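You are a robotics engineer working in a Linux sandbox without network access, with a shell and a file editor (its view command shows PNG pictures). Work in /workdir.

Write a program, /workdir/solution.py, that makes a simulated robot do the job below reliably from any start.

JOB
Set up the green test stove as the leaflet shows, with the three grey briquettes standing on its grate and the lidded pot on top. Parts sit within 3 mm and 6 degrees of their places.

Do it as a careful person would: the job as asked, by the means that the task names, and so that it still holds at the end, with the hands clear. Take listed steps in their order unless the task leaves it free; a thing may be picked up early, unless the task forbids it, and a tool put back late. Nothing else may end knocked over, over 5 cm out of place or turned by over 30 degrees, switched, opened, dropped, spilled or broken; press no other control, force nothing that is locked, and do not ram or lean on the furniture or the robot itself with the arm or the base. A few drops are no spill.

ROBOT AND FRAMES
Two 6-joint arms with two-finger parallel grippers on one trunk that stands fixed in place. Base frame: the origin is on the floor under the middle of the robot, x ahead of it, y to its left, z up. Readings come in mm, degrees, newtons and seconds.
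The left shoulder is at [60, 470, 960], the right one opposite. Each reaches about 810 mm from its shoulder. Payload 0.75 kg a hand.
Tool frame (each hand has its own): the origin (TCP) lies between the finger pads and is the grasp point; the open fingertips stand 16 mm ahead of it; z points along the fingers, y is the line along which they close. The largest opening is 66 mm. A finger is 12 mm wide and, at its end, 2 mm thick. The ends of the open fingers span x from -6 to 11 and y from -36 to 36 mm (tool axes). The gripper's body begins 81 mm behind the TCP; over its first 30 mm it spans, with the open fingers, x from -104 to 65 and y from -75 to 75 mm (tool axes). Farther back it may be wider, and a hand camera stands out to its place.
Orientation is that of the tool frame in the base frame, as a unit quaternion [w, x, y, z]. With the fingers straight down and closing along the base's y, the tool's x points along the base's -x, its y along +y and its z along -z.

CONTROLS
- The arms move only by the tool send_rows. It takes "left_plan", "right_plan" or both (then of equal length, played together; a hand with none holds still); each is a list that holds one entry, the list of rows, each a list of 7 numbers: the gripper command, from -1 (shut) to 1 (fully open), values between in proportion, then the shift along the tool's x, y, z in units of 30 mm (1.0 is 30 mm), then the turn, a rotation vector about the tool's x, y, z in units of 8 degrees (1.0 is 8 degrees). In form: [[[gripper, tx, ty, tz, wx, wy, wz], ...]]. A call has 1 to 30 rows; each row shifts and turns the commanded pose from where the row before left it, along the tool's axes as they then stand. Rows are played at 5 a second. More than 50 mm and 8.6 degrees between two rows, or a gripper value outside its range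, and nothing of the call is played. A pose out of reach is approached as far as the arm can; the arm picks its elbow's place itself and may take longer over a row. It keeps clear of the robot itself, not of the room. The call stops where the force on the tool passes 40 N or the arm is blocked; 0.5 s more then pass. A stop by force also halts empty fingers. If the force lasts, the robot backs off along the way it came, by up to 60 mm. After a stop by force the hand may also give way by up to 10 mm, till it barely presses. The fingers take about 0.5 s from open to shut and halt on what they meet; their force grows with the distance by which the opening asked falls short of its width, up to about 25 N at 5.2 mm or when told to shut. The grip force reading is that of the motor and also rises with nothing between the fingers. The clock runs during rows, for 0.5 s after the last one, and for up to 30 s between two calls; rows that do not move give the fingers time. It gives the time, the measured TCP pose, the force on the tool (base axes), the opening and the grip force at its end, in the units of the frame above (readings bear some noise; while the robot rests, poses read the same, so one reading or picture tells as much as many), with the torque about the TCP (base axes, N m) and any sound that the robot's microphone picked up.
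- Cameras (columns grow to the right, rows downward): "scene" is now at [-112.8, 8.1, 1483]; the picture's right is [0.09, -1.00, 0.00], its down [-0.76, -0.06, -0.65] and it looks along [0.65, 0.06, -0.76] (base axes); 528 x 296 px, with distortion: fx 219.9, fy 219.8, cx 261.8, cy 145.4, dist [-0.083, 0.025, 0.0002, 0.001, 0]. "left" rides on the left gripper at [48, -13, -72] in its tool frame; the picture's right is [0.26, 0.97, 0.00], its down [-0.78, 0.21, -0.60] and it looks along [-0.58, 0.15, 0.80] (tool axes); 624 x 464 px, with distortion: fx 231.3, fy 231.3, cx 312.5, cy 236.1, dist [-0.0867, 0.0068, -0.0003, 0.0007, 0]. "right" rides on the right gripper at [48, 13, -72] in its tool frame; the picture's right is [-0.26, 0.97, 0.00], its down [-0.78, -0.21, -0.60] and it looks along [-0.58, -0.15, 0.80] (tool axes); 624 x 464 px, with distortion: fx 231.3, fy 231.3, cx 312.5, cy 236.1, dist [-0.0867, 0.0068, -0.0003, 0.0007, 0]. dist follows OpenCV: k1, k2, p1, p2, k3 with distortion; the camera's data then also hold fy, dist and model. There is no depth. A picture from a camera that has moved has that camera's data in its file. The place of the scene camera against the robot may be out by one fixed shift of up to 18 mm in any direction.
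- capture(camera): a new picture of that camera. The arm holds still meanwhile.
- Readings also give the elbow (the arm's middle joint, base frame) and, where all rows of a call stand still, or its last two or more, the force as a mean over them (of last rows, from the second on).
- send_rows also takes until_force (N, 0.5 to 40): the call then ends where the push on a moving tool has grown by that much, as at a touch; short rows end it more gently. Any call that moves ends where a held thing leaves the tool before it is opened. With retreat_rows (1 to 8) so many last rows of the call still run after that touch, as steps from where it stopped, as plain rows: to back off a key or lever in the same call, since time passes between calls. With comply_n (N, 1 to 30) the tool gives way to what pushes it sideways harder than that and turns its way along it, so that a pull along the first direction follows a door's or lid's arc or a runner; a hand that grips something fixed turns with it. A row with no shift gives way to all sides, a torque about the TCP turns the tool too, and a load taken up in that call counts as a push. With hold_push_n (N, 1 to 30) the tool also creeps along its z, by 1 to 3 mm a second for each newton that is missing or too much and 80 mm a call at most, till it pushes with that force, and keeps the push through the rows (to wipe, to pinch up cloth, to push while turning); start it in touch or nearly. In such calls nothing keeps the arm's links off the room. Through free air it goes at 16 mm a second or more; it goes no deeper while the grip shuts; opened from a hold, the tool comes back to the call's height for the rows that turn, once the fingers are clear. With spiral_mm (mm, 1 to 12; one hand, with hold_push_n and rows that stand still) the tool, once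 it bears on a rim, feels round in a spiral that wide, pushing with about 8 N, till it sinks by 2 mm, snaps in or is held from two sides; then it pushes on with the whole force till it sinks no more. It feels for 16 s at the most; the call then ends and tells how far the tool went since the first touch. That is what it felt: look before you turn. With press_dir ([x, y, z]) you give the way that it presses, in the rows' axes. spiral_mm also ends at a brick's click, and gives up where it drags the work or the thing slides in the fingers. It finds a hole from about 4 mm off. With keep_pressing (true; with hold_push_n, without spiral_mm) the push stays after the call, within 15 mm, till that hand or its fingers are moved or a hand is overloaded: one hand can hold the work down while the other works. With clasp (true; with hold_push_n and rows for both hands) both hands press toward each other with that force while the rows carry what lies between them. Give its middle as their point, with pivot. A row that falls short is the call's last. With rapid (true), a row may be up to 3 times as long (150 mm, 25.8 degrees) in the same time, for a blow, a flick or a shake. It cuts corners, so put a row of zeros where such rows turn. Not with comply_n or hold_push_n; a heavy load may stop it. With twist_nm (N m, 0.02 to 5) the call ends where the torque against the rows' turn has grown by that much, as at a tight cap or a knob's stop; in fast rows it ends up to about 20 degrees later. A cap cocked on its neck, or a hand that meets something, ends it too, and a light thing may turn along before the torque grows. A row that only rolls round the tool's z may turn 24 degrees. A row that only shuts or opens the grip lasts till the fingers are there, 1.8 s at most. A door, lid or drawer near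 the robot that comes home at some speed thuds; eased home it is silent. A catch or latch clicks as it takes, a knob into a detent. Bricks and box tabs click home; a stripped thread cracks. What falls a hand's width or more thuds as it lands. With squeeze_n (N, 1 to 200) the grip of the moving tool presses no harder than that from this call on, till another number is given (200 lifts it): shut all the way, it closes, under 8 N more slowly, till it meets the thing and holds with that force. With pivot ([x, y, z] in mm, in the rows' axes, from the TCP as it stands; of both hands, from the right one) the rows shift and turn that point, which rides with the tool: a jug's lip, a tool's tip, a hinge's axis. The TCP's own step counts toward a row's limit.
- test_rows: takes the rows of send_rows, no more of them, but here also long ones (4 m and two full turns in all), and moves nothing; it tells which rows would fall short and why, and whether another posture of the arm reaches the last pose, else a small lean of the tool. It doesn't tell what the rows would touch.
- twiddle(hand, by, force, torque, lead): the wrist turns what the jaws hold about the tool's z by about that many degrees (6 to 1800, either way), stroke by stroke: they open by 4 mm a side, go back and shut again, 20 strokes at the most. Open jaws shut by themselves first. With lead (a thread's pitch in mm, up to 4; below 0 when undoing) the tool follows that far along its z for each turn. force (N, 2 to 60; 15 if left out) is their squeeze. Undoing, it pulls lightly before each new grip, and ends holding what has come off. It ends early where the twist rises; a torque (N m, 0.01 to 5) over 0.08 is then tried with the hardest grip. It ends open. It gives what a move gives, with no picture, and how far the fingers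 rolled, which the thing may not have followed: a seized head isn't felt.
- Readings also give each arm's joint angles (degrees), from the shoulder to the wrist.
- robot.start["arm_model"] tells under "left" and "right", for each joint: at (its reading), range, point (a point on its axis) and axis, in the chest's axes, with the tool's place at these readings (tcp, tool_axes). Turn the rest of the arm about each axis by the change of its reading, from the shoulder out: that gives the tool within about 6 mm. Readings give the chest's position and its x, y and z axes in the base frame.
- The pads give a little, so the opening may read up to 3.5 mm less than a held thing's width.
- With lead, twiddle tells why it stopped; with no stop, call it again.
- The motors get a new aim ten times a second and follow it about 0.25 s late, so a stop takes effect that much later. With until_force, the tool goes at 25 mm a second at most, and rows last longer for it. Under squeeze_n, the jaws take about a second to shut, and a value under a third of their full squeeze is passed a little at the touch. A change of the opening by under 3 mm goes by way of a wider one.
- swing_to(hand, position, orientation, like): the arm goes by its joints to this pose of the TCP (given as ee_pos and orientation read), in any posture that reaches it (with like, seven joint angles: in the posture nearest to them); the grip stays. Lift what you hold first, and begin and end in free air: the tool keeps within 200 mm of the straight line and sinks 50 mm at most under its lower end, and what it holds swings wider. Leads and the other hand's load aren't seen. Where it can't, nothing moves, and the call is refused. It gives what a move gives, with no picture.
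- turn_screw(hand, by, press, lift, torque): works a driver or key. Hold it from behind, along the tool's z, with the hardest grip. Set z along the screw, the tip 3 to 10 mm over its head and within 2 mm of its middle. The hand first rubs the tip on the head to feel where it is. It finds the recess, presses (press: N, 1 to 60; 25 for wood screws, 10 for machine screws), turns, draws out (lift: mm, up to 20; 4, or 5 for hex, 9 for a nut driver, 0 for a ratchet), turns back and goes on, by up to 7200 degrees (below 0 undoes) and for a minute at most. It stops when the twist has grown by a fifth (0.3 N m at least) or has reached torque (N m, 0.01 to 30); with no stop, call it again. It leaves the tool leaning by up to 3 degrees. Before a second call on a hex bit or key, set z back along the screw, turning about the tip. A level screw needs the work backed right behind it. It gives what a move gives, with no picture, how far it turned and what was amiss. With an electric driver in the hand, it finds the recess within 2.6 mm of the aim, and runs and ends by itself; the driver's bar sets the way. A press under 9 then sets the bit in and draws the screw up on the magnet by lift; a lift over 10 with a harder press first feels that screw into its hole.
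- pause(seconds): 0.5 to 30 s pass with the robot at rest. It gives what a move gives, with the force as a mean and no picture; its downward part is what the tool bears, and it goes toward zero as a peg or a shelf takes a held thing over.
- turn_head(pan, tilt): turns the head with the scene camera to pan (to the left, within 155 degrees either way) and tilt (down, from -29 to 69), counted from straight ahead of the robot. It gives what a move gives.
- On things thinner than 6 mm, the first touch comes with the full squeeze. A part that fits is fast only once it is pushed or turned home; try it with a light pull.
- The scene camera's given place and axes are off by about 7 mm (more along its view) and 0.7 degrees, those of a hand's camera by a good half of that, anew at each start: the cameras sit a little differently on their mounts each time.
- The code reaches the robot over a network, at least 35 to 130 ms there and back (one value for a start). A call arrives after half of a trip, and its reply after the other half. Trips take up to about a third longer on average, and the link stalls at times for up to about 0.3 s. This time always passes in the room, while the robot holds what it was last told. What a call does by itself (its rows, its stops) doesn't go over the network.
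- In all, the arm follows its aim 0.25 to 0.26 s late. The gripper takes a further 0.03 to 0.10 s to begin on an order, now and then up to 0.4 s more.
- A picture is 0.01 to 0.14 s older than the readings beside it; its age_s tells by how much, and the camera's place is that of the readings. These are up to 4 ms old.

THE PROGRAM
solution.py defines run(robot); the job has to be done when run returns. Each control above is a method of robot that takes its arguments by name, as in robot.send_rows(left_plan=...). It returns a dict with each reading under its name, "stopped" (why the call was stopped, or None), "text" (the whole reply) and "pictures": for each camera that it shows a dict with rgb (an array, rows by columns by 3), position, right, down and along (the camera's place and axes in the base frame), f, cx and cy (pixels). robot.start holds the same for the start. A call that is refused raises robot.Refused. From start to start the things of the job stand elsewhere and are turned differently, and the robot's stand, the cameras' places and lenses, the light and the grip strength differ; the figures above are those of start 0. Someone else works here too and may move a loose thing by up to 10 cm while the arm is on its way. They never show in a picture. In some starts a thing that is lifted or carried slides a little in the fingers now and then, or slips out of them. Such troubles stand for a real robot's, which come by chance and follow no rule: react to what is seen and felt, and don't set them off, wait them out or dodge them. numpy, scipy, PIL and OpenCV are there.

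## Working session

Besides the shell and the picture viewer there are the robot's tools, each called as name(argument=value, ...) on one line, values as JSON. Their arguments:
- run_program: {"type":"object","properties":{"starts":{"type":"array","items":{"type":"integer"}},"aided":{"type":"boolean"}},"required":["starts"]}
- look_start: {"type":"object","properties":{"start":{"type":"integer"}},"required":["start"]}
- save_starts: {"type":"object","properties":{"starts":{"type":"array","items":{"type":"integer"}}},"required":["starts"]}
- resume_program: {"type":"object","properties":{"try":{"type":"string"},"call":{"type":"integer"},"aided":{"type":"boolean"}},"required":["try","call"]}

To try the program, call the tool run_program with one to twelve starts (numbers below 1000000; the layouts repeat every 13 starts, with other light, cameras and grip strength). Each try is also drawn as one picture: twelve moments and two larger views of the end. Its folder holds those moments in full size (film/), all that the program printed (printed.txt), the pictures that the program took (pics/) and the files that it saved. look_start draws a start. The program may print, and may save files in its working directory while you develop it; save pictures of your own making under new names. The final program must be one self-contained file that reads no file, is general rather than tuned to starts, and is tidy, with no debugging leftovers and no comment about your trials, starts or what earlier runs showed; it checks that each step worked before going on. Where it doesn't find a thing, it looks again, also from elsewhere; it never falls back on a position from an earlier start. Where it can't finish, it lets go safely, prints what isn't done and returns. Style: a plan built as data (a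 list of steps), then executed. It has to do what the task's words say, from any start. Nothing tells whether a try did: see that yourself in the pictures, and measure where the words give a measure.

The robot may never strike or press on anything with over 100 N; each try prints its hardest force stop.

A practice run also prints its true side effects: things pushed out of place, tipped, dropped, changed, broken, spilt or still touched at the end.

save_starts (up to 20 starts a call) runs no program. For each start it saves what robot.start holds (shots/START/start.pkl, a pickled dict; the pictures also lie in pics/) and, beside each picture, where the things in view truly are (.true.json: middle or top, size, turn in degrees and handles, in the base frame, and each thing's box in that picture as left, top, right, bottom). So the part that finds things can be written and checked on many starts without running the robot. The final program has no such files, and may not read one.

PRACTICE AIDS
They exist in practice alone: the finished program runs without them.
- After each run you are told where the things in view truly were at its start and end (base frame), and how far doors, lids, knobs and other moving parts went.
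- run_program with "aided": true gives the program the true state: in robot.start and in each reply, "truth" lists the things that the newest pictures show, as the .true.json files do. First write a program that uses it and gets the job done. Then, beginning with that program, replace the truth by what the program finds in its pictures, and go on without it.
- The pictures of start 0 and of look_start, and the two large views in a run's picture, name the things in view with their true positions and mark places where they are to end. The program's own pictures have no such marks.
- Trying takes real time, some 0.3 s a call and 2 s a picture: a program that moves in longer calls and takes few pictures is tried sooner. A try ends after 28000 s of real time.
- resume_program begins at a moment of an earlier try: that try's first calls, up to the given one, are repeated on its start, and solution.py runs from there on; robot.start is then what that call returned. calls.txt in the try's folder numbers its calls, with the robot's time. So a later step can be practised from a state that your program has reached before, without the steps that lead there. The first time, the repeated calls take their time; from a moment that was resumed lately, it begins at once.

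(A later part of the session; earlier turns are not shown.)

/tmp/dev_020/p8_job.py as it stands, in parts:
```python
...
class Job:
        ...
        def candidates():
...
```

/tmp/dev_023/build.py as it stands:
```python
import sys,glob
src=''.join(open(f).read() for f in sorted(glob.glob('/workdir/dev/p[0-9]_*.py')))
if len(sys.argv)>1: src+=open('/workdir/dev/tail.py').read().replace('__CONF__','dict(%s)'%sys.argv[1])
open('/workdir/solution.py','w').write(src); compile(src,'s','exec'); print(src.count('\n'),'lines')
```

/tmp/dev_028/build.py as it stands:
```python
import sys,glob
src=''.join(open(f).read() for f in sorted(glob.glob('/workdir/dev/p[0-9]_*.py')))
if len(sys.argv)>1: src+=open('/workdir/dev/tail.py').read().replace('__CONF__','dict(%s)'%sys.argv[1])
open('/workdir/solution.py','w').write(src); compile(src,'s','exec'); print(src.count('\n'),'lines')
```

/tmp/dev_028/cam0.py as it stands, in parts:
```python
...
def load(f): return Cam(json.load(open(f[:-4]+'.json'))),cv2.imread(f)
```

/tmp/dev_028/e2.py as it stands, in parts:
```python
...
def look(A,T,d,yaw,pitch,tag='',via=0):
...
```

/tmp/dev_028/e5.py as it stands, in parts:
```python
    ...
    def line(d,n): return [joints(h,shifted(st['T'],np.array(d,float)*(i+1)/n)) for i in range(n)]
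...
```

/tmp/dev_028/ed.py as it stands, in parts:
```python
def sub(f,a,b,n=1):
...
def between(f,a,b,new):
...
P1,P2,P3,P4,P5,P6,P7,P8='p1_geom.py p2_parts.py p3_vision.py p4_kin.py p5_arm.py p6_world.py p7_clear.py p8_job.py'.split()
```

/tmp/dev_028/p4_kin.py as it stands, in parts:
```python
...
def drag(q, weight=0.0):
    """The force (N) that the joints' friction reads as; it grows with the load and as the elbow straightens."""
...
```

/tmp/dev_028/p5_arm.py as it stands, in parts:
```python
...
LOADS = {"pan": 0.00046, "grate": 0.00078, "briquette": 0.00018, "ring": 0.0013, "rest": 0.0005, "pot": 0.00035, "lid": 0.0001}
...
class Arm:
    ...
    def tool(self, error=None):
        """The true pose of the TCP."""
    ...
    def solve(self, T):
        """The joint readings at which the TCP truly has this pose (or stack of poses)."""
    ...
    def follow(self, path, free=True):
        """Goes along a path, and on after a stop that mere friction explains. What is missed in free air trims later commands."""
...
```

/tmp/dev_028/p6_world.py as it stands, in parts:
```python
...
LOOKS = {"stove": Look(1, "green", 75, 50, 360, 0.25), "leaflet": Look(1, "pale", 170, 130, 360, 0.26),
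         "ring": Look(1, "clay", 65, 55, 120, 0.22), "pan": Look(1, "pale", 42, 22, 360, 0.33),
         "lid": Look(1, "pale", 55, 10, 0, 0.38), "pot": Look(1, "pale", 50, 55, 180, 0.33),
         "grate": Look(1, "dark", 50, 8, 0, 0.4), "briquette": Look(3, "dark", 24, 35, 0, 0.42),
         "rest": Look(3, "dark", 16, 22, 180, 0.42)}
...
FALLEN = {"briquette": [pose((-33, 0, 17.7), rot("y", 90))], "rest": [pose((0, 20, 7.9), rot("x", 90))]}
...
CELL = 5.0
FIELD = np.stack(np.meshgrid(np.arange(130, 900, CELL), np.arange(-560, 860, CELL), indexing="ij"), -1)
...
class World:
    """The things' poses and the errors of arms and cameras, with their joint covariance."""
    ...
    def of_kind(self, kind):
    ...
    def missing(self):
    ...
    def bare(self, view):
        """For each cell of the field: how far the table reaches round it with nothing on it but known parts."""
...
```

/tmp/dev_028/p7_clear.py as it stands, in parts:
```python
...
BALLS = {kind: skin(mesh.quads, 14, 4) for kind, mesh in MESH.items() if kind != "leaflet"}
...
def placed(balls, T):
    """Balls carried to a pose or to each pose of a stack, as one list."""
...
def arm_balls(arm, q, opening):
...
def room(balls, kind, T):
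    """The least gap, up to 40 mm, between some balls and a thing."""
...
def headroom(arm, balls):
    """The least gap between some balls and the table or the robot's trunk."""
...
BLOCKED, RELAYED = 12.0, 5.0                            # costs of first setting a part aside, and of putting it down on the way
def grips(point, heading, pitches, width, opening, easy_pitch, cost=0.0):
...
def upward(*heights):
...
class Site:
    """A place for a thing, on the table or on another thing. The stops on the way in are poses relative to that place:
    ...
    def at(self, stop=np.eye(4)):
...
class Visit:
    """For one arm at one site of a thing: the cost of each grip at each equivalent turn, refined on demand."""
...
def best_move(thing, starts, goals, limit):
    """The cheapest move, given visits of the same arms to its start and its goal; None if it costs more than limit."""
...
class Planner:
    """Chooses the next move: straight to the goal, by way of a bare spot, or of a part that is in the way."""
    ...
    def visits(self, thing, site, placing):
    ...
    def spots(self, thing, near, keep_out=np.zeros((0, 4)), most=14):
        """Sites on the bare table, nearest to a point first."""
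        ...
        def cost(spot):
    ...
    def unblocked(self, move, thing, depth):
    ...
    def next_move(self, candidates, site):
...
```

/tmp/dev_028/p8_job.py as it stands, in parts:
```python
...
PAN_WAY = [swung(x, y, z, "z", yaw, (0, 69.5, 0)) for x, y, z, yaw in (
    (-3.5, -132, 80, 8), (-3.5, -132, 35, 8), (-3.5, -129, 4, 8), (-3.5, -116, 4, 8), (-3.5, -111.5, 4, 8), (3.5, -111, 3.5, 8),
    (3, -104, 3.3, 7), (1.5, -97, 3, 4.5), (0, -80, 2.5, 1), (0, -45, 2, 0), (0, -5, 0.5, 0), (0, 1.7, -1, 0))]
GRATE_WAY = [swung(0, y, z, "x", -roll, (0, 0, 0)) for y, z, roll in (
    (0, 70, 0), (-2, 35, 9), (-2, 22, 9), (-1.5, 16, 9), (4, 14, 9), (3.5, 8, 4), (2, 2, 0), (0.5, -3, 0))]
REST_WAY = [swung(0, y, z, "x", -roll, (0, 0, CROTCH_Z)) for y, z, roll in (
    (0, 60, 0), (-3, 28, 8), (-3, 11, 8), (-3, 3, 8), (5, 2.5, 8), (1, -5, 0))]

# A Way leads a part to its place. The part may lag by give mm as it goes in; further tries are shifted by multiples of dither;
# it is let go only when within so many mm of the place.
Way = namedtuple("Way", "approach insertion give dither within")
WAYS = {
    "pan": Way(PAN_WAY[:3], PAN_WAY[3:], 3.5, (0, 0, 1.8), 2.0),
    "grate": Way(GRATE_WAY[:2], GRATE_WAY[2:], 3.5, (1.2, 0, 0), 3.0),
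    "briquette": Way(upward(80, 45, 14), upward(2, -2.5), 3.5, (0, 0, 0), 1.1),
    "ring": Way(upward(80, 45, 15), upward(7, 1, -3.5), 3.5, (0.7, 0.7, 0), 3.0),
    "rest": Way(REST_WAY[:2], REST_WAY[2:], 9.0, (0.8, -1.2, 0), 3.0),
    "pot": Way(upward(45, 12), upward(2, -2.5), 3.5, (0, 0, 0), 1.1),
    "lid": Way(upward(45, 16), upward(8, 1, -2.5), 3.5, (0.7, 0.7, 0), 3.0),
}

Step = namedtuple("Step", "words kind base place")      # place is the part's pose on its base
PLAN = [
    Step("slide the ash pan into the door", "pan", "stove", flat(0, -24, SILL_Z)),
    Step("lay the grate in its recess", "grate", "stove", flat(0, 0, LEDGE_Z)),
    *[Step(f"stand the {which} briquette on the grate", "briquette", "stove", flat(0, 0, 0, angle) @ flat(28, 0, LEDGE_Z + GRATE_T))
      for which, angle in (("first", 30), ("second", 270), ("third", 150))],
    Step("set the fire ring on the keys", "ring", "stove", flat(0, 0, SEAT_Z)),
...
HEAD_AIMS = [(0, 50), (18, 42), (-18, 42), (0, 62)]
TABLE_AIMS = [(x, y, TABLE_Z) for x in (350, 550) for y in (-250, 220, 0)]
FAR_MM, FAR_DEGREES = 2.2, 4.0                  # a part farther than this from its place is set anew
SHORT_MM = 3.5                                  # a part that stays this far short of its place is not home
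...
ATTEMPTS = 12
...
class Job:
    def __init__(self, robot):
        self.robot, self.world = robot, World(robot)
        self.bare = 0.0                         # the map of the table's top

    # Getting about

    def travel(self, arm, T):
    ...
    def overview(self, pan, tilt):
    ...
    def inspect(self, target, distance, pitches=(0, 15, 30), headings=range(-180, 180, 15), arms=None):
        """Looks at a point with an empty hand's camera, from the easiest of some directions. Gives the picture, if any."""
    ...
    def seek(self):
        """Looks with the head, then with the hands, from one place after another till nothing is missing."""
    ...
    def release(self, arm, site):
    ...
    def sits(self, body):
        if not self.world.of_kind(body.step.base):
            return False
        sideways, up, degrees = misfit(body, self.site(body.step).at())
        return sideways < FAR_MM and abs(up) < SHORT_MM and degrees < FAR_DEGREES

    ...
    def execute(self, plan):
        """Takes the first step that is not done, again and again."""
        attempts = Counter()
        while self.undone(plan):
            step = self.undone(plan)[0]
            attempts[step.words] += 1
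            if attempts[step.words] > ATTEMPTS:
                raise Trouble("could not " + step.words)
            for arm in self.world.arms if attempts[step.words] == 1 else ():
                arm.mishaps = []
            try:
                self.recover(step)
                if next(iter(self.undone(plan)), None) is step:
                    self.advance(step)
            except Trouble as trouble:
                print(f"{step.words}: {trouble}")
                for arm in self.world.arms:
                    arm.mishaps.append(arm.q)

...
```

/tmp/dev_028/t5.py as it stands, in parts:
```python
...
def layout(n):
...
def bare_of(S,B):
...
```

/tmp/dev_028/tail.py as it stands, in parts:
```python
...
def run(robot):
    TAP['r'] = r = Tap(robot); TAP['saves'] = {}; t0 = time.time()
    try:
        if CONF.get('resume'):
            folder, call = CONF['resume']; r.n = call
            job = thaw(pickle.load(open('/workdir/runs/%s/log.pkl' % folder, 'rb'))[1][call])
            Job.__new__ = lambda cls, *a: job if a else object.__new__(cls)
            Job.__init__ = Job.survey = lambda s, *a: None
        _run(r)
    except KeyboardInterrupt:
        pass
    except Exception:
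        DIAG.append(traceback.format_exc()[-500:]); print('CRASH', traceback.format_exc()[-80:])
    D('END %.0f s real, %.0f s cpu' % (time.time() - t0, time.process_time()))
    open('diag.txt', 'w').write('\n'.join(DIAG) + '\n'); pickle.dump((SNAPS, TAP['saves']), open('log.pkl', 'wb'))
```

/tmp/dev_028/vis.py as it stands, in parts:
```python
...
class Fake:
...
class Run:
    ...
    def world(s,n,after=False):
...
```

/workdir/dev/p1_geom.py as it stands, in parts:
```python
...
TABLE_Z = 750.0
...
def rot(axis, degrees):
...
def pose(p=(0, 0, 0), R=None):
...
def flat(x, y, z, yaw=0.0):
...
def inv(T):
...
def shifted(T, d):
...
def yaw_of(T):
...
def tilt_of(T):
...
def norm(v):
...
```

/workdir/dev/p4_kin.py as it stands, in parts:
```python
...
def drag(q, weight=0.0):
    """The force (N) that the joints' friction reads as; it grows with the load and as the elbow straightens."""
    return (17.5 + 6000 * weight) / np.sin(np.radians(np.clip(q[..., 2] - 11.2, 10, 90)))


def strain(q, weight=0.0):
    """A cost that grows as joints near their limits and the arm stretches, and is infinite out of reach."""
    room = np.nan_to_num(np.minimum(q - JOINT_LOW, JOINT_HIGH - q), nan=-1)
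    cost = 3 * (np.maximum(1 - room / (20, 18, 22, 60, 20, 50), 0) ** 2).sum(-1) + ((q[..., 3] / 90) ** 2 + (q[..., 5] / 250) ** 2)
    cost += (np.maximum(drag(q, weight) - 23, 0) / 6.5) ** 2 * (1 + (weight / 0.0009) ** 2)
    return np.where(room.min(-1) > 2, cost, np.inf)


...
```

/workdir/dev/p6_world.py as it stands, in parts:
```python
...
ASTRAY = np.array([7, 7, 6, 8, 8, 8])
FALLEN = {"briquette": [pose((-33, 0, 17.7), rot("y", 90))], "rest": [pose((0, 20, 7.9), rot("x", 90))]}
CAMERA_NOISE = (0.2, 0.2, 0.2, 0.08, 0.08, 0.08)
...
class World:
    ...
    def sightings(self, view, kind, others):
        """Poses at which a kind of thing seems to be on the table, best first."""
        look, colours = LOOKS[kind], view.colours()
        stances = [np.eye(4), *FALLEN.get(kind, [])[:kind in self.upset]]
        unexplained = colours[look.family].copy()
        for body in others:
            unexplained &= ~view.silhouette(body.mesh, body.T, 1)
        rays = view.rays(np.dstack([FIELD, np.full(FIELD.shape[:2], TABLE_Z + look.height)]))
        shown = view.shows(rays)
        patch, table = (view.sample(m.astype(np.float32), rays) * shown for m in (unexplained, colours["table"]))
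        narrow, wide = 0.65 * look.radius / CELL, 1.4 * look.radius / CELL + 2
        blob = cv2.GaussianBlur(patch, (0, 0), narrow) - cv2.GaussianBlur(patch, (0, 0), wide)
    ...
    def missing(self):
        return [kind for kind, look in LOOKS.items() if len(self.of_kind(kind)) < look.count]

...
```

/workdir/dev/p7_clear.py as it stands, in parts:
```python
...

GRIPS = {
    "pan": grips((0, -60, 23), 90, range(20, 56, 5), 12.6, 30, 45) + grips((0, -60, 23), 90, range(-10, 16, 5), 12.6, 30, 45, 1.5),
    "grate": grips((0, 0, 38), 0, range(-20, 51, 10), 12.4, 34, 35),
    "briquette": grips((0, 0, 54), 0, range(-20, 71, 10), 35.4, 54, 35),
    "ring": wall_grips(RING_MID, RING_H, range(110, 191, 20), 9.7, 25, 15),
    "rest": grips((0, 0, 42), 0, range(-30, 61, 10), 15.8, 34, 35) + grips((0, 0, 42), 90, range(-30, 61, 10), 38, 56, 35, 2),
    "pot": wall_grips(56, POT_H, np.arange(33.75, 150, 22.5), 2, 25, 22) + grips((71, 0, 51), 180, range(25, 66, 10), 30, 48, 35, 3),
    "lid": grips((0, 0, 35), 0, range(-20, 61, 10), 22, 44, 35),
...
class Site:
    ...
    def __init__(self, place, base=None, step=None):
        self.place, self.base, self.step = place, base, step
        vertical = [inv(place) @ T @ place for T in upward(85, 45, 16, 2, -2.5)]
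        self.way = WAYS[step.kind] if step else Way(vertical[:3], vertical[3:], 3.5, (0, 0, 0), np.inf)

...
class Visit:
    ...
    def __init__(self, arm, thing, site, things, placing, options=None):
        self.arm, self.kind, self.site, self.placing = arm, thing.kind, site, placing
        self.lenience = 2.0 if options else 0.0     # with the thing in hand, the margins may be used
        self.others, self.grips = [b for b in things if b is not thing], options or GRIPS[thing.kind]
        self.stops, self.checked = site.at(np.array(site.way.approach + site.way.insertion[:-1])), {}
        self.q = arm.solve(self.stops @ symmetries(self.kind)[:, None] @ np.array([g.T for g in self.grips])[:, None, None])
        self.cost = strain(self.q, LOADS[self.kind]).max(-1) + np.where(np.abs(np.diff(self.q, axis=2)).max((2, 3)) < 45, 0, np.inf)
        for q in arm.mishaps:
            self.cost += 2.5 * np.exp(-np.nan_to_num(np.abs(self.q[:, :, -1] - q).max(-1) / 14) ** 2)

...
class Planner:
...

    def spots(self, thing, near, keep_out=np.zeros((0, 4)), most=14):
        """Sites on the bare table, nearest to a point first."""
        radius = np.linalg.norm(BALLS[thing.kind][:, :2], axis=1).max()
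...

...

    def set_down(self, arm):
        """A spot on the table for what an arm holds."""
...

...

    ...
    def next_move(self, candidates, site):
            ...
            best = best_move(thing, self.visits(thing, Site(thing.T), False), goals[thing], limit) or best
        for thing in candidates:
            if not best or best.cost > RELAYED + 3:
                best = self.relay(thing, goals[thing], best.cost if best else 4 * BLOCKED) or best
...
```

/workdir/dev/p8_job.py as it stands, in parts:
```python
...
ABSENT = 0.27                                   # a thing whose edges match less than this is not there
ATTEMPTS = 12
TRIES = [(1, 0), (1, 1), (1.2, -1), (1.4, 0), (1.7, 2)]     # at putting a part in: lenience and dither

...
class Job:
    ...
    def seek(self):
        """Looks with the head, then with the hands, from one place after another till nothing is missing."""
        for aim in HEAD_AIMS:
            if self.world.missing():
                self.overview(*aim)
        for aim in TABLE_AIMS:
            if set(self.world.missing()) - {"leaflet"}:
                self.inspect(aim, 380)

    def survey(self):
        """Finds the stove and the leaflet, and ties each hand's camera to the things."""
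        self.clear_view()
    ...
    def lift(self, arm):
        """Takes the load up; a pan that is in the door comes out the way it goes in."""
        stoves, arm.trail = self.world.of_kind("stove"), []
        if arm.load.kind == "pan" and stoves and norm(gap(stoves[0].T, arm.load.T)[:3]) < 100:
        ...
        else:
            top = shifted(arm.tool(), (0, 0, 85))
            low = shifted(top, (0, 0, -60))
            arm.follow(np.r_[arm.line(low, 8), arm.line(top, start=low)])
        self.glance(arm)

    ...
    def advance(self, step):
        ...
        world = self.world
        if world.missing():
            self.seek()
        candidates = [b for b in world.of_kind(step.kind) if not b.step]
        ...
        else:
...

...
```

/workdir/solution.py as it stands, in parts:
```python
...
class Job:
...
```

```bash
cd /workdir && cat dev/ed.py && cat > /tmp/e.py <<'E'
exec(open('dev/ed.py').read())
# force model
sub(P4,"(17.5 + 6000 * weight)","(17.5 + 8000 * weight)")
sub(P4,"(1 + (weight / 0.0009) ** 2)","(1 + (weight / 0.0013) ** 2)")
sub(P7,"""        for q in arm.mishaps:
            self.cost += 2.5 * np.exp(""","""        if not placing:                             # on the way up, weight and friction add up toward the stop on force
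            self.cost += (np.fmax(drag(self.q, LOADS[self.kind]).max(-1) - 29, 0) / 1.2) ** 2
        for q in arm.mishaps:
            self.cost += 2.5 * np.exp(""")
# lying grips
sub(P7,'''    "briquette": grips((0, 0, 54), 0, range(-20, 71, 10), 35.4, 54, 35),
''','''    "briquette": grips((0, 0, 54), 0, range(-20, 71, 10), 35.4, 54, 35) + fallen_grips(6, 50, 0, 35.4, 54),
''')
sub(P7,'''    "rest": grips((0, 0, 42), 0, range(-30, 61, 10), 15.8, 34, 35) + grips((0, 0, 42), 90, range(-30, 61, 10), 38, 56, 35, 2),
''','''    "rest": (grips((0, 0, 42), 0, range(-30, 61, 10), 15.8, 34, 35) + grips((0, 0, 42), 90, range(-30, 61, 10), 38, 56, 35, 2)
             + fallen_grips(12.5, 40, 90, 37, 56)),
''')
sub(P7,'''GRIPS = {''','''def fallen_grips(offset, height, heading, *jaws):
    """Grips for a part that lies on its side: far enough off its middle for the fingertips to clear the table."""
    return [grip for sign, pitches in ((-1, range(45, 71, 5)), (1, (-35, -45)))
            for grip in grips(rot("z", heading) @ (sign * offset, 0, height), heading, pitches, *jaws, 45, 4)]


GRIPS = {''')
# tolerances
between(P8,"# A Way leads","Step = namedtuple",'''# A Way leads a part to its place. The part may lag by give mm as it goes in; further tries are shifted by multiples of dither;
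# it is let go only when within so many mm of the place, and set anew if it is then seen farther off than far.
Way = namedtuple("Way", "approach insertion give dither within far")
WAYS = {
    "pan": Way(PAN_WAY[:3], PAN_WAY[3:], 3.5, (0, 0, 1.8), 2.0, 2.8),
    "grate": Way(GRATE_WAY[:2], GRATE_WAY[2:], 3.5, (1.2, 0, 0), 3.0, 3.0),
    "briquette": Way(upward(80, 45, 14), upward(2, -2.5), 3.5, (0, 0, 0), 1.1, 1.8),
    "ring": Way(upward(80, 45, 15), upward(7, 1, -3.5), 3.5, (0.7, 0.7, 0), 3.0, 3.0),
    "rest": Way(REST_WAY[:2], REST_WAY[2:], 9.0, (0.8, -1.2, 0), 3.0, 3.0),
    "pot": Way(upward(45, 12), upward(2, -2.5), 3.5, (0, 0, 0), 1.1, 2.0),
    "lid": Way(upward(45, 16), upward(8, 1, -2.5), 3.5, (0.7, 0.7, 0), 1.6, 3.3),
}

''')
sub(P7,"(0, 0, 0), np.inf)","(0, 0, 0), np.inf, np.inf)")
sub(P8,"FAR_MM, FAR_DEGREES = 2.2, 4.0                  # a part farther than this from its place is set anew",
       "FAR_DEGREES = 4.0                               # a part that is turned by more than this is set anew")
sub(P8,"        return sideways < FAR_MM and abs(up) < SHORT_MM and degrees < FAR_DEGREES",
"""        far = WAYS[body.kind].far + 0.25 * min(self.attempts[body.step.words] - 1, 3)
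        return sideways < far and abs(up) < SHORT_MM and degrees < FAR_DEGREES""")
sub(P8,"""        self.bare = 0.0                         # the map of the table's top
""","""        self.bare = 0.0                         # the map of the table's top
        self.attempts = Counter()               # at each step
        self.in_vain = Counter()                # searches for each list of missing things
""")
sub(P8,"""        attempts = Counter()
        while""","""        while""")
s=open(P8).read() if os.path.exists(P8) else None
E
python3 /tmp/e.py 2>&1 | tail -2; grep -n "attempts" dev/p8_job.py
```

```text
def sub(f,a,b,n=1):
    f='/workdir/dev/'+f; s=open(f).read(); assert s.count(a)==n,(f,a,s.count(a)); open(f,'w').write(s.replace(a,b))
def between(f,a,b,new):
    f='/workdir/dev/'+f; s=open(f).read(); i=s.index(a); j=s.index(b,i) if b else len(s); open(f,'w').write(s[:i]+new+s[j:])
P1,P2,P3,P4,P5,P6,P7,P8='p1_geom.py p2_parts.py p3_vision.py p4_kin.py p5_arm.py p6_world.py p7_clear.py p8_job.py'.split()
                         ^^
NameError: name 'os' is not defined. Did you forget to import 'os'?
77:        self.attempts = Counter()               # at each step
342:        far = WAYS[body.kind].far + 0.25 * min(self.attempts[body.step.words] - 1, 3)
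395:            attempts[step.words] += 1
396:            if attempts[step.words] > ATTEMPTS:
398:            for arm in self.world.arms if attempts[step.words] == 1 else ():
```

```bash
cd /workdir && cat > /tmp/e.py <<'E'
exec(open('dev/ed.py').read())
sub(P8,"            attempts[step.words] += 1\n            if attempts[step.words] > ATTEMPTS:","            self.attempts[step.words] += 1\n            if self.attempts[step.words] > ATTEMPTS:")
sub(P8,"if attempts[step.words] == 1 else","if self.attempts[step.words] == 1 else")
sub(P8,'''till nothing is missing."""
        for aim in HEAD_AIMS:
            if self.world.missing():
                self.overview(*aim)
        for aim in TABLE_AIMS:
            if set(self.world.missing()) - {"leaflet"}:
                self.inspect(aim, 380)
''','''till nothing is missing."""
        wanted = self.world.missing()
        for aim in HEAD_AIMS:
            if self.world.missing():
                self.overview(*aim)
        for aim in TABLE_AIMS:
            if set(self.world.missing()) - {"leaflet"}:
                self.inspect(aim, 380)
        self.in_vain[wanted] += self.world.missing() == wanted
''')
sub(P6,"return [kind for kind, look in LOOKS.items() if len(self.of_kind(kind)) < look.count]","return tuple(kind for kind, look in LOOKS.items() if len(self.of_kind(kind)) < look.count)")
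sub(P8,"        if world.missing():\n            self.seek()","        if world.missing() and self.in_vain[world.missing()] < SEARCHES:\n            self.seek()")
sub(P8,"ATTEMPTS = 12\n","ATTEMPTS, SEARCHES = 12, 2\n")
sub(P8,'''            top = shifted(arm.tool(), (0, 0, 85))
            low = shifted(top, (0, 0, -60))
            arm.follow(np.r_[arm.line(low, 8), arm.line(top, start=low)])
''','''            low, top = (shifted(arm.tool(), (0, 0, height)) for height in (25, 85))
            try:
                arm.follow(np.r_[arm.line(low, 8), arm.line(top, start=low)])
            except Stopped:
                if arm.tool()[2, 3] < low[2, 3] - 19:       # it is too heavy at this reach, and is left where it stands
                    self.release(arm, Site(stood))
                    arm.trail, arm.mishaps = [arm.solve(top)], arm.mishaps + 4 * [arm.q]
                raise
''')
sub(P8,'''stoves, arm.trail = self.world.of_kind("stove"), []''','''stoves, stood, arm.trail = self.world.of_kind("stove"), arm.load.T, []''')
E
python3 /tmp/e.py; sed -n 1,22p dev/t5.py | cut -c1-220; cat > dev/t11.py <<'E'
exec(open('dev/t5.py').read().split("if __name__")[0])
kind=sys.argv[1]; rng=np.random.default_rng(int(sys.argv[2]))
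for trial in range(int(sys.argv[3])):
    n=rng.integers(13); W=World(Fake(st)); S,B=layout(n); t=time.time()
    for step in PLAN:
        if step.kind==kind: break
        b=[b for b in B if b.kind==step.kind and not b.step][0]; b.T=[x for x in B if x.kind==step.base][0].T@step.place; b.step=step
    b=[b for b in B if b.kind==kind][rng.integers(3)]; bare=bare_of(S,B)
    while True:
        p=b.T[:2,3]+rng.normal(0,50,2); T=flat(*p,750,rng.uniform(0,360))@FALLEN[kind][0]
        if all(room(placed(BALLS[kind],T),x.kind,x.T)>-3 for x in B if x is not b) and bare[tuple(np.clip(((p-FIELD[0,0])/CELL).astype(int),0,150))]>15: break
    b.T=T; o='%d (%.0f,%.0f,%.0f) gap %.0f'%(n,*p,yaw_of(T),min(room(placed(BALLS[kind],T),x.kind,x.T) for x in B if x is not b))
    site=Site(step.place,[b for b in B if b.kind==step.base][0],step)
    for att in range(4):
        try: m=Planner(W.arms,B,bare).next_move([b],site)
        except Trouble: o+=' NONE'; break
        o+=' %s:%s%.0f/%.0f'%(m.thing.kind[:2],m.arm.side[0].upper(),tilt_of(m.grip.T@np.diag([1,1,-1,1])),m.cost)+('' if m.site.step else '>(%.0f,%.0f)'%tuple(m.site.at()[:2,3]))
        m.thing.T=m.site.at(); m.thing.step=m.site.step
        if m.site.step: break
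    print(o,'%.0fs'%(time.time()-t),flush=True)
E
export OMP_NUM_THREADS=1; python3 dev/t11.py rest 0 14 > /tmp/r.txt & python3 dev/t11.py briquette 1 14; wait; cat /tmp/r.txt
```

```text
exec(open('dev/vis.py').read())
L=pickle.load(open('dev/layouts.pkl','rb')); st=pickle.load(open(glob.glob('runs/013_start13/log.pkl')[0],'rb'))[1]
def layout(n):
    B=true_bodies(L[n]); S=[b for b in B if b.kind=='stove'][0]
    return S,[b for b in B if b.kind!='leaflet']+[Body('leaflet',flat(S.T[0,3]-26,S.T[1,3]+465,750))]
def bare_of(S,B):
    x,y=S.T[:2,3]; m=(FIELD[...,0]>x-200)&(FIELD[...,1]>y-450)&(FIELD[...,0]<x+330)&(np.linalg.norm(FIELD-(x+197,y-63),axis=2)>90)
    return CELL*cv2.distanceTransform(m.astype(np.uint8),cv2.DIST_L2,5)
if __name__=='__main__':
  for n in (map(int,sys.argv[1:]) if sys.argv[1:] else sorted(L)):
    W=World(Fake(st)); S,B=layout(n); o=''; t=time.time()
    for step in PLAN:
      for att in range(5):
        if any(b.step is step for b in B): break
        site=Site(step.place,[b for b in B if b.kind==step.base][0],step); C=[b for b in B if b.kind==step.kind and not b.step]
        try: m=Planner(W.arms,B,bare_of(S,B)).next_move(C,site)
        except Trouble: o+=' %s:NONE'%step.kind[:2]; C[0].T=site.at(); C[0].step=step; break
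        o+=' %s:%s%.0f/%.0f%s'%(m.thing.kind[:2],m.arm.side[0].upper(),tilt_of(m.grip.T@np.diag([1,1,-1,1])),m.cost,'e' if m.thing.kind in('rest','pot') and m.grip.width>25 else '')+('' if m.site.step else '>(%.0f,%.0f)'
        m.thing.T=m.site.at(); m.thing.step=m.site.step
    print(n,o,'%.0fs'%(time.time()-t))
6 (480,-136,-18) gap 13 br:R65/11 1s
3 (385,-258,147) gap 25 br:R50/4 0s
8 (376,-53,109) gap -2 br:R0/0>(325,-140) br:L60/7 4s
1 (324,-89,73) gap 40 br:L45/8 0s
6 (335,-251,175) gap 40 br:R45/13>(240,15) br:L0/0 3s
1 (459,-283,-11) gap 13 br:R60/6 0s
5 (386,-306,53) gap 40 br:R70/10 1s
7 (547,-317,29) gap 24 NONE 1s
2 (540,-201,170) gap 17 ri:R20/8>(630,-275) br:R60/6 8s
8 (346,-59,-101) gap 24 br:R50/11>(325,-30) br:L20/1 1s
5 (511,-266,-130) gap 31 br:R60/7 0s
10 (283,-73,174) gap 40 NONE 2s
4 (584,-343,-62) gap 26 br:R50/8 0s
6 (400,-171,-83) gap 2 br:R55/11 2s
11 (251,174,6) gap 9 re:R60/28>(255,-30) re:L20/3 4s
2 (286,259,12) gap 21 re:L45/17>(360,-30) re:L20/4 2s
9 (279,243,-165) gap 40 re:L55/19>(340,55) re:L20/4 2s
1 (398,273,45) gap 40 NONE 1s
0 (331,189,138) gap 40 NONE 2s
5 (332,104,112) gap 16 NONE 2s
5 (282,308,129) gap 35 NONE 2s
8 (420,232,122) gap 16 NONE 2s
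9 (291,38,-136) gap 40 NONE 2s
0 (416,323,86) gap 6 NONE 1s
10 (384,223,54) gap 37 NONE 1s
11 (293,83,19) gap 6 NONE 3s
7 (398,250,72) gap 40 NONE 1s
9 (348,160,-134) gap 12 NONE 1s
```

```bash
cd /workdir && cat > /tmp/a.py <<'E'
exec(open('dev/t5.py').read().split("if __name__")[0])
W=World(Fake(st)); S,B=layout(0); b=[b for b in B if b.kind=='rest'][0]
G=GRIPS['rest'][-8:]
for T,placing in ((flat(331,189,750,138)@FALLEN['rest'][0],False),(flat(331,100,750,90)@FALLEN['rest'][0],False),(flat(340,0,750,30),True),(flat(340,0,750,60),True)):
  b.T=T
  for arm in W.arms:
    v=Visit(arm,b,Site(T),[S],placing,None); o=''
    for g in range(len(v.grips)-8,len(v.grips)):
        for k in range(2):
            if np.isfinite(v.cost[g,k]):
                hand=arm_balls(arm,v.q[g,k],56); o+=' %.0f:c%.0f/h%.0f/r%.0f'%(tilt_of(v.grips[g].T@np.diag([1,1,-1,1])),v.cost[g,k],headroom(arm,hand),room(hand,'rest',T))
    print(arm.side,placing,o)
E
OMP_NUM_THREADS=1 python3 /tmp/a.py
```

```text
left False  45:c0/h7/r7 50:c0/h6/r7 55:c0/h6/r7 60:c0/h5/r7 65:c0/h5/r7 70:c0/h5/r7 35:c2/h1/r7 45:c1/h5/r7
right False 
left False  45:c27/h7/r7 50:c6/h6/r7 55:c1/h6/r7 60:c1/h5/r7 65:c0/h5/r7 70:c0/h5/r7 45:c19/h5/r7
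right False 
left True 
right True  45:c1/h25/r7 50:c1/h25/r8 55:c1/h21/r7 60:c1/h13/r7 65:c1/h5/r7 70:c1/h-3/r7 35:c0/h25/r7 45:c0/h27/r8
left True  45:c1/h25/r7 50:c2/h23/r7 55:c3/h12/r7 60:c3/h-3/r7 65:c4/h-17/r7 70:c5/h-33/r7 35:c1/h-11/r7 45:c1/h-29/r7
right True  45:c4/h25/r7 45:c3/h25/r7 50:c6/h25/r7 50:c5/h23/r7 55:c8/h21/r7 55:c6/h12/r7 60:c9/h-3/r7 35:c2/h-11/r7 35:c3/h25/r7 45:c3/h-29/r7 45:c5/h27/r7
```

```bash
cd /workdir && cat > /tmp/a.py <<'E'
exec(open('dev/t5.py').read().split("if __name__")[0])
for n,p in ((0,(331,189,138)),(9,(291,38,-136)),(7,(398,250,72)),(10,(384,223,54))):
  W=World(Fake(st)); S,B=layout(n)
  for step in PLAN[:6]:
    b=[b for b in B if b.kind==step.kind and not b.step][0]; b.T=S.T@step.place; b.step=step
  b=min([b for b in B if b.kind=='rest'],key=lambda b:norm(b.T[:2,3]-p[:2])); T=b.T=flat(p[0],p[1],750,p[2])@FALLEN['rest'][0]
  for arm in W.arms:
    v=Visit(arm,b,Site(T),B,False,None); o=''
    for g in range(len(v.grips)-8,len(v.grips)):
        for k in range(2):
            if np.isfinite(v.cost[g,k]):
                hand=arm_balls(arm,v.q[g,k],56); r=min((room(hand,x.kind,x.T),x.kind) for x in B if x is not b); o+=' %.0f:c%.0f/h%.0f/%s%.0f'%(tilt_of(v.grips[g].T@np.diag([1,1,-1,1])),v.cost[g,k],headroom(arm,hand),r[1][:2],r[0])
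    print(n,arm.side,o)
E
OMP_NUM_THREADS=1 python3 /tmp/a.py
```

```text
0 left  45:c0/h7/le-13 50:c0/h6/le-13 55:c0/h6/le-8 60:c0/h5/le-17 65:c0/h5/le-12 70:c0/h5/le-5 35:c2/h1/le-32 45:c1/h5/le-10
0 right 
9 left  45:c4/h-53/re1 50:c4/h-44/re0 55:c4/h-40/re-1 60:c3/h-30/re1 65:c2/h-27/re5 70:c2/h-20/re8 35:c8/h-30/re-1 45:c6/h-22/re-2
9 right 
7 left  45:c9/h7/st-17 50:c2/h6/st-14 55:c0/h6/ri-14 60:c0/h5/ri-14 65:c0/h5/ri-13 70:c0/h5/ri-14
7 right 
10 left  50:c4/h6/ri-49 55:c1/h6/ri-46 60:c0/h5/ri-41 65:c0/h5/ri-35 70:c0/h5/ri-28
10 right 
```

```bash
cd /workdir && cat > /tmp/e.py <<'E'
exec(open('dev/ed.py').read())
sub(P7,"((-1, range(45, 71, 5)), (1, (-35, -45)))","((-1, (45, 50, 55, 60, 70, 80, 90, 105)), (1, (-35, -45, -75, -90, -105)))")
sub(P7,"*jaws, 45, 4)]","*jaws, 60, 4)]")
between(P7,"    def spots(","    def set_down",'''    def spots(self, thing, near, keep_out=np.zeros((0, 4)), most=14, lying=False):
        """Sites on the bare table, nearest to a point first."""
        stance, period = (FALLEN[thing.kind], 360) if lying else (np.eye(4), LOOKS[thing.kind].period)
        radius = np.linalg.norm(placed(BALLS[thing.kind], stance)[:, :2], axis=1).max()
        cells, count = FIELD[self.bare > (0.6 if thing.kind == "pan" else 1) * radius + 6], 0
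        while len(cells) and count < most:
            x, y = cells[np.linalg.norm(cells - near, axis=1).argmin()]
            poses = [flat(x, y, TABLE_Z, yaw) @ stance for yaw in np.arange(0, period or 1, 30)]
            poses = [T for T in poses if all(room(placed(BALLS[thing.kind], T), b.kind, b.T) > 8 for b in self.things if b is not thing)
                     and room(keep_out, thing.kind, T) > 10]
            cells = cells[np.linalg.norm(cells - (x, y), axis=1) > (30 if poses else 12)]
            count += bool(poses)
            yield from map(Site, poses)

    def relay(self, thing, spots, goals, limit):
        """The first of two moves that bring a thing to its goal by way of one of some spots, with the cost of both."""
        starts, best = self.visits(thing, Site(thing.T), False), None
        for spot in spots:
            second = best_move(thing, self.visits(thing, spot, False), goals, limit - RELAYED)
            first = second and best_move(thing, starts, self.visits(thing, spot, True), limit - RELAYED - second.cost)
            if first:
                limit = first.cost + second.cost + RELAYED
                best = first._replace(cost=limit, blockers=first.blockers + second.blockers, sweep=np.r_[first.sweep, second.sweep])
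        return best

''')
between(P7,"        for thing in candidates:\n            if not best or best.cost > RELAYED",None,'''        middle = (site.at()[0, 3] - 130, 0)
        for thing in candidates:
            if not best or best.cost > RELAYED + 3:
                best = self.relay(thing, self.spots(thing, middle), goals[thing], best.cost if best else 4 * BLOCKED) or best
        for thing in [b for b in candidates if tilt_of(b.T) > 45]:      # it may have to be laid elsewhere before it can be stood up
            for spot in self.spots(thing, middle, most=4):
                best = best or self.relay(thing, self.spots(thing, middle, most=4, lying=True), self.visits(thing, spot, True), 4 * BLOCKED)
        return self.unblocked(best, candidates[0], 3)
''')
sub(P6,'''FALLEN = {"briquette": [pose((-33, 0, 17.7), rot("y", 90))], "rest": [pose((0, 20, 7.9), rot("x", 90))]}''',
'''FALLEN = {"briquette": pose((-33, 0, 17.7), rot("y", 90)), "rest": pose((0, 20, 7.9), rot("x", 90))}''')
sub(P6,"stances = [np.eye(4), *FALLEN.get(kind, [])[:kind in self.upset]]","stances = [np.eye(4), FALLEN[kind]] if kind in self.upset & set(FALLEN) else [np.eye(4)]")
E
python3 /tmp/e.py; sed -i 's/FALLEN\[kind\]\[0\]/FALLEN[kind]/; s/tuple(m.site.at()\[:2,3\]))/tuple(m.site.at()[:2,3])+"_"*(tilt_of(m.site.at())>45))/' dev/t11.py
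export OMP_NUM_THREADS=1; python3 dev/t11.py rest 0 20 > /tmp/r.txt & python3 dev/t11.py briquette 1 16 | grep "NONE\|_"; wait; cat /tmp/r.txt
```

```text
7 (547,-317,29) gap 24 br:R90/22>(352,1)_ br:L75/9 11s
11 (251,174,6) gap 9 re:R60/27>(255,-30) re:L20/3 4s
2 (286,259,12) gap 21 re:L45/17>(360,-30) re:L20/4 2s
9 (279,243,-165) gap 40 re:L55/18>(340,55) re:L20/4 2s
1 (398,273,45) gap 40 NONE 32s
0 (331,189,138) gap 40 NONE 36s
5 (332,104,112) gap 16 NONE 34s
5 (282,308,129) gap 35 re:L105/21>(325,12)_ re:R35/14>(300,-30) re:L20/3 5s
8 (420,232,122) gap 16 NONE 36s
9 (291,38,-136) gap 40 re:L75/18>(355,-5)_ re:R45/14>(300,-30) re:L20/3 5s
0 (416,323,86) gap 6 NONE 33s
10 (384,223,54) gap 37 NONE 31s
11 (293,83,19) gap 6 NONE 17s
7 (398,250,72) gap 40 re:L105/21>(325,12)_ re:R35/14>(300,-30) re:L20/3 5s
9 (348,160,-134) gap 12 NONE 22s
9 (366,239,180) gap 40 re:L105/27>(350,-13)_ re:R35/15>(300,30) re:L20/3 5s
0 (377,251,-18) gap 23 re:L90/20>(355,-5)_ re:R45/14>(300,-30) re:L20/3 6s
0 (288,417,-169) gap 14 re:L55/18>(340,55) re:L20/4 2s
2 (296,427,-40) gap -0 re:R10/0>(280,-75) re:L80/21>(365,25)_ re:R45/15>(305,0) re:L20/3 11s
4 (351,123,-71) gap 6 re:L45/17>(385,-35) re:L30/4 1s
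1 (292,109,159) gap 40 re:L35/12 1s
```

```bash
cd /workdir
cat > /tmp/a.py <<'E'
exec(open('dev/t5.py').read().split("if __name__")[0])
for n,p in ((0,(331,189,138)),(5,(332,104,112)),(1,(398,273,45)),(11,(293,83,19)),(9,(348,160,-134))):
  W=World(Fake(st)); S,B=layout(n)
  for step in PLAN[:6]:
    b=[b for b in B if b.kind==step.kind and not b.step][0]; b.T=S.T@step.place; b.step=step
  b=min([b for b in B if b.kind=='rest'],key=lambda b:norm(b.T[:2,3]-p[:2])); T=b.T=flat(p[0],p[1],750,p[2])@FALLEN['rest']
  for arm in W.arms[:1]:
    v=Visit(arm,b,Site(T),B,False,None); o=''
    for g in range(len(v.grips)-13,len(v.grips)):
        for k in range(2):
            if np.isfinite(v.cost[g,k]):
                hand=arm_balls(arm,v.q[g,k],56); r=min((room(hand,x.kind,x.T),x.kind) for x in B if x is not b and (x.step or x.kind in ('stove','leaflet'))); o+=' %.0f:c%.0f/h%.0f/%s%.0f'%(tilt_of(v.grips[g].T@np.diag([1,1,-1,1])),v.cost[g,k],headroom(arm,hand),r[1][:2],r[0])
    print(n,S.T[:2,3],o)
E
OMP_NUM_THREADS=1 python3 /tmp/a.py
```

```text
0 [450. 100.]  45:c0/h7/le-13 50:c0/h6/le-13 55:c0/h6/le-8 60:c0/h5/le-17 70:c0/h5/le-5 80:c0/h5/ri-2 90:c0/h5/ri-2 105:c0/h4/ri-2 35:c2/h1/le-32 45:c1/h5/le-10 75:c0/h4/ri-2 90:c0/h5/ri-2 105:c0/h5/ri-2
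5 [450. 100.]  45:c0/h7/ri-46 50:c0/h6/br-45 55:c0/h6/ri-42 60:c0/h5/ri-45 70:c0/h5/ri-42 80:c0/h5/ri-29 90:c0/h5/br-15 105:c0/h4/ri-11 35:c1/h1/ri-52 45:c1/h5/br-46 75:c0/h4/ri-34 90:c0/h5/ri-14 105:c0/h5/ri-15
1 [450. 100.]  45:c2/h7/st-32 50:c1/h6/st-27 55:c0/h6/st-20 60:c0/h5/st-19 70:c0/h5/ri-14 80:c0/h5/ri-13 90:c0/h5/ri-13 105:c0/h4/le-3 90:c3/h5/le-1 105:c2/h5/le-13
11 [400.  50.]  55:c242/h6/br-27 60:c41/h5/st-23 70:c1/h5/br-26 80:c0/h5/st-20 90:c0/h5/st-19 105:c0/h4/st-16 105:c3/h5/st-16
9 [450. 100.]  75:c1/h4/ri-8 90:c0/h5/ri-11 105:c0/h5/br-25
```

```bash
cd /workdir && cat > /tmp/e.py <<'E'
exec(open('dev/ed.py').read())
between(P7,"def fallen_grips(","GRIPS = {",'''def fallen_grips(kind, point, heading, *jaws):
    """Grips for a part that lies on its side, with the front of the pads at a point above the table."""
    return [grip._replace(T=inv(FALLEN[kind]) @ grip.T @ pose((0, 0, -10))) for turn in (0, 180)
            for grip in grips(point, heading + turn, (-50, -40, -30, -15, 0, 15, 30, 40, 50), *jaws, 90, 5)]


''')
sub(P7,"fallen_grips(6, 50, 0, 35.4, 54)",'fallen_grips("briquette", (13, 0, 13.5), 0, 35.4, 54)')
sub(P7,"fallen_grips(12.5, 40, 90, 37, 56)),",'fallen_grips("rest", (0, -14.5, 12), 90, 37.5, 56) + fallen_grips("rest", (9, 0, 12), 0, 40, 58)),')
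E
python3 /tmp/e.py
export OMP_NUM_THREADS=1; python3 dev/t11.py rest 0 20 > /tmp/r.txt & python3 dev/t11.py briquette 1 16 | cut -c1-70 | paste - -; wait; cat /tmp/r.txt
```

```text
6 (480,-136,-18) gap 13 br:R90/23>(300,3)_ br:R40/16>(240,-25) br:L0/0	3 (385,-258,147) gap 25 br:R50/4 0s
8 (376,-53,109) gap -2 br:R0/0>(325,-140) br:L60/7 5s	1 (324,-89,73) gap 40 br:L60/8 0s
6 (335,-251,175) gap 40 br:R60/9 1s	1 (459,-283,-11) gap 13 br:R60/6 0s
5 (386,-306,53) gap 40 br:R70/10 1s	7 (547,-317,29) gap 24 br:R90/22>(348,-5)_ br:L50/7 11s
2 (540,-201,170) gap 17 ri:R20/8>(630,-275) br:R60/6 9s	8 (346,-59,-101) gap 24 br:R50/11>(325,-30) br:L20/1 1s
5 (511,-266,-130) gap 31 br:R60/7 0s	10 (283,-73,174) gap 40 br:L75/9 3s
4 (584,-343,-62) gap 26 br:R50/8 0s	6 (400,-171,-83) gap 2 br:R50/11 2s
11 (426,-261,114) gap 9 ri:R0/3>(285,-290) br:R50/4 7s	0 (522,-296,2) gap 22 br:R75/14 1s
11 (251,174,6) gap 9 re:R60/28>(255,-30) re:L20/3 6s
2 (286,259,12) gap 21 re:L50/17>(330,40) re:L20/4 2s
9 (279,243,-165) gap 40 re:L50/19>(340,55) re:L20/4 2s
1 (398,273,45) gap 40 re:L90/20>(335,15)_ re:R50/15>(300,-30) re:L20/3 7s
0 (331,189,138) gap 40 re:L50/26>(395,-5) re:L30/8 3s
5 (332,104,112) gap 16 re:L120/23>(325,12)_ re:R50/15>(300,-30) re:L20/3 7s
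5 (282,308,129) gap 35 re:L90/19>(335,15)_ re:R50/15>(300,-30) re:L20/3 6s
8 (420,232,122) gap 16 NONE 43s
9 (291,38,-136) gap 40 re:R90/18>(355,-5)_ re:R50/15>(300,-30) re:L20/3 8s
0 (416,323,86) gap 6 re:L90/24>(360,-10)_ re:R50/15>(300,-30) re:L20/3 6s
10 (384,223,54) gap 37 re:L90/38>(352,-15)_ re:R50/18>(300,-30) re:L20/3 7s
11 (293,83,19) gap 6 re:R90/26>(305,-23)_ re:R50/16>(265,-60) re:L20/3 11s
7 (398,250,72) gap 40 re:L105/20>(325,12)_ re:R50/15>(300,-30) re:L20/3 6s
9 (348,160,-134) gap 12 re:R90/26>(382,10)_ re:R60/17>(335,-65) re:L20/4 7s
9 (366,239,180) gap 40 re:R0/0>(295,-45) re:L90/21>(325,12)_ re:R40/16>(300,30) re:L20/3 15s
0 (377,251,-18) gap 23 re:L90/20>(355,-5)_ re:R50/15>(300,-30) re:L20/3 7s
0 (288,417,-169) gap 14 re:L50/18>(335,-5) re:L20/3 2s
2 (296,427,-40) gap -0 re:L60/27>(415,-5)_ re:R50/17>(335,-50) re:L20/3 6s
4 (351,123,-71) gap 6 re:L40/10 0s
1 (292,109,159) gap 40 re:L60/20>(365,-60) re:L30/4 3s
```

```bash
cd /workdir && cat > /tmp/e.py <<'E'
exec(open('dev/ed.py').read())
sub('tail.py',"            Job.__new__ = lambda","            job.attempts, job.in_vain = Counter(), Counter()\n            Job.__new__ = lambda")
E
python3 /tmp/e.py; python3 -c "
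import pickle
print(sorted(pickle.load(open('runs/028_start43/log.pkl','rb'))[1]))"; python3 dev/build.py "resume=('028_start43',409)"; python3 -c "import ast;ast.parse(open('solution.py').read())"
```

```text
[12, 56, 90, 122, 162, 190, 219, 274, 371, 409]
1949 lines
```

resume_program(try="028_start43", call=409, aided=true)

```text
start 43: the program ran to its end; ended at 839 s after 33 calls; force stops 0; side effects: none; picture: runs/030_start43/film.png
truly, at the start (base frame, mm): silver ash pan middle [384.0, -299.0, 764.0], turned 178.0 degrees; black grate middle [533.0, 225.0, 774.0], turned -94.0 degrees; grey test briquette middle [472.0, -263.0, 783.0], turned -77.0 degrees; grey test briquette middle [575.0, -261.0, 783.0], turned -83.0 degrees; grey test briquette middle [539.0, -326.0, 783.0], turned -106.0 degrees; clay fire ring middle [533.0, -157.0, 787.0], turned 88.0 degrees; black pot rest middle [352.0, 7.0, 770.0], turned 97.0 degrees; black pot rest middle [359.0, 170.0, 770.0], turned -53.0 degrees; black pot rest middle [418.0, 193.0, 770.0], turned 55.0 degrees; silver test pot middle [741.0, 145.0, 780.0], turned -39.0 degrees; silver pot lid middle [688.0, -268.0, 768.0], turned -173.0 degrees; green stove body middle [500.0, 50.0, 785.0], turned -45.0 degrees; pink serving spoon middle [697.0, -13.0, 757.0], turned 166.0 degrees
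truly, at the end (base frame, mm): silver ash pan middle [482.0, 32.0, 770.0], turned -45.0 degrees; black grate middle [501.0, 51.0, 824.0], turned -165.0 degrees; grey test briquette middle [482.0, 33.0, 839.0], turned -135.0 degrees; grey test briquette middle [493.0, 77.0, 839.0], turned -121.0 degrees; grey test briquette middle [529.0, 44.0, 839.0], turned -162.0 degrees; clay fire ring middle [499.0, 50.0, 849.0], turned 75.0 degrees; black pot rest middle [515.0, -10.0, 885.0], turned 106.0 degrees; black pot rest middle [542.0, 92.0, 885.0], turned -136.0 degrees; black pot rest middle [440.0, 66.0, 885.0], turned -16.0 degrees; silver test pot middle [741.0, 145.0, 780.0], turned -39.0 degrees; silver pot lid middle [688.0, -268.0, 768.0], turned -173.0 degrees; stove leaflet middle [474.0, 515.0, 883.0], turned -90.0 degrees
set the pot on the rests: no way was found to move the pot
set the pot on the rests: no way was found to move the pot
set the pot on the rests: no way was found to move the pot
set the pot on the rests: no way was found to move the pot
set the pot on the rests: no way was found to move the pot
set the pot on the rests: no way was found to move the pot
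set the pot on the rests: no way was found to move the pot
set the pot on the rests: no way was found to move the pot
set the pot on the rests: no way was found to move the pot
set the pot on the rests: no way was found to move the pot
set the pot on the rests: no way was found to move the pot
set the pot on the rests: no way was found to move the pot
could not set the pot on the rests
not done: set the pot on the rests
not done: put the lid on the pot
```

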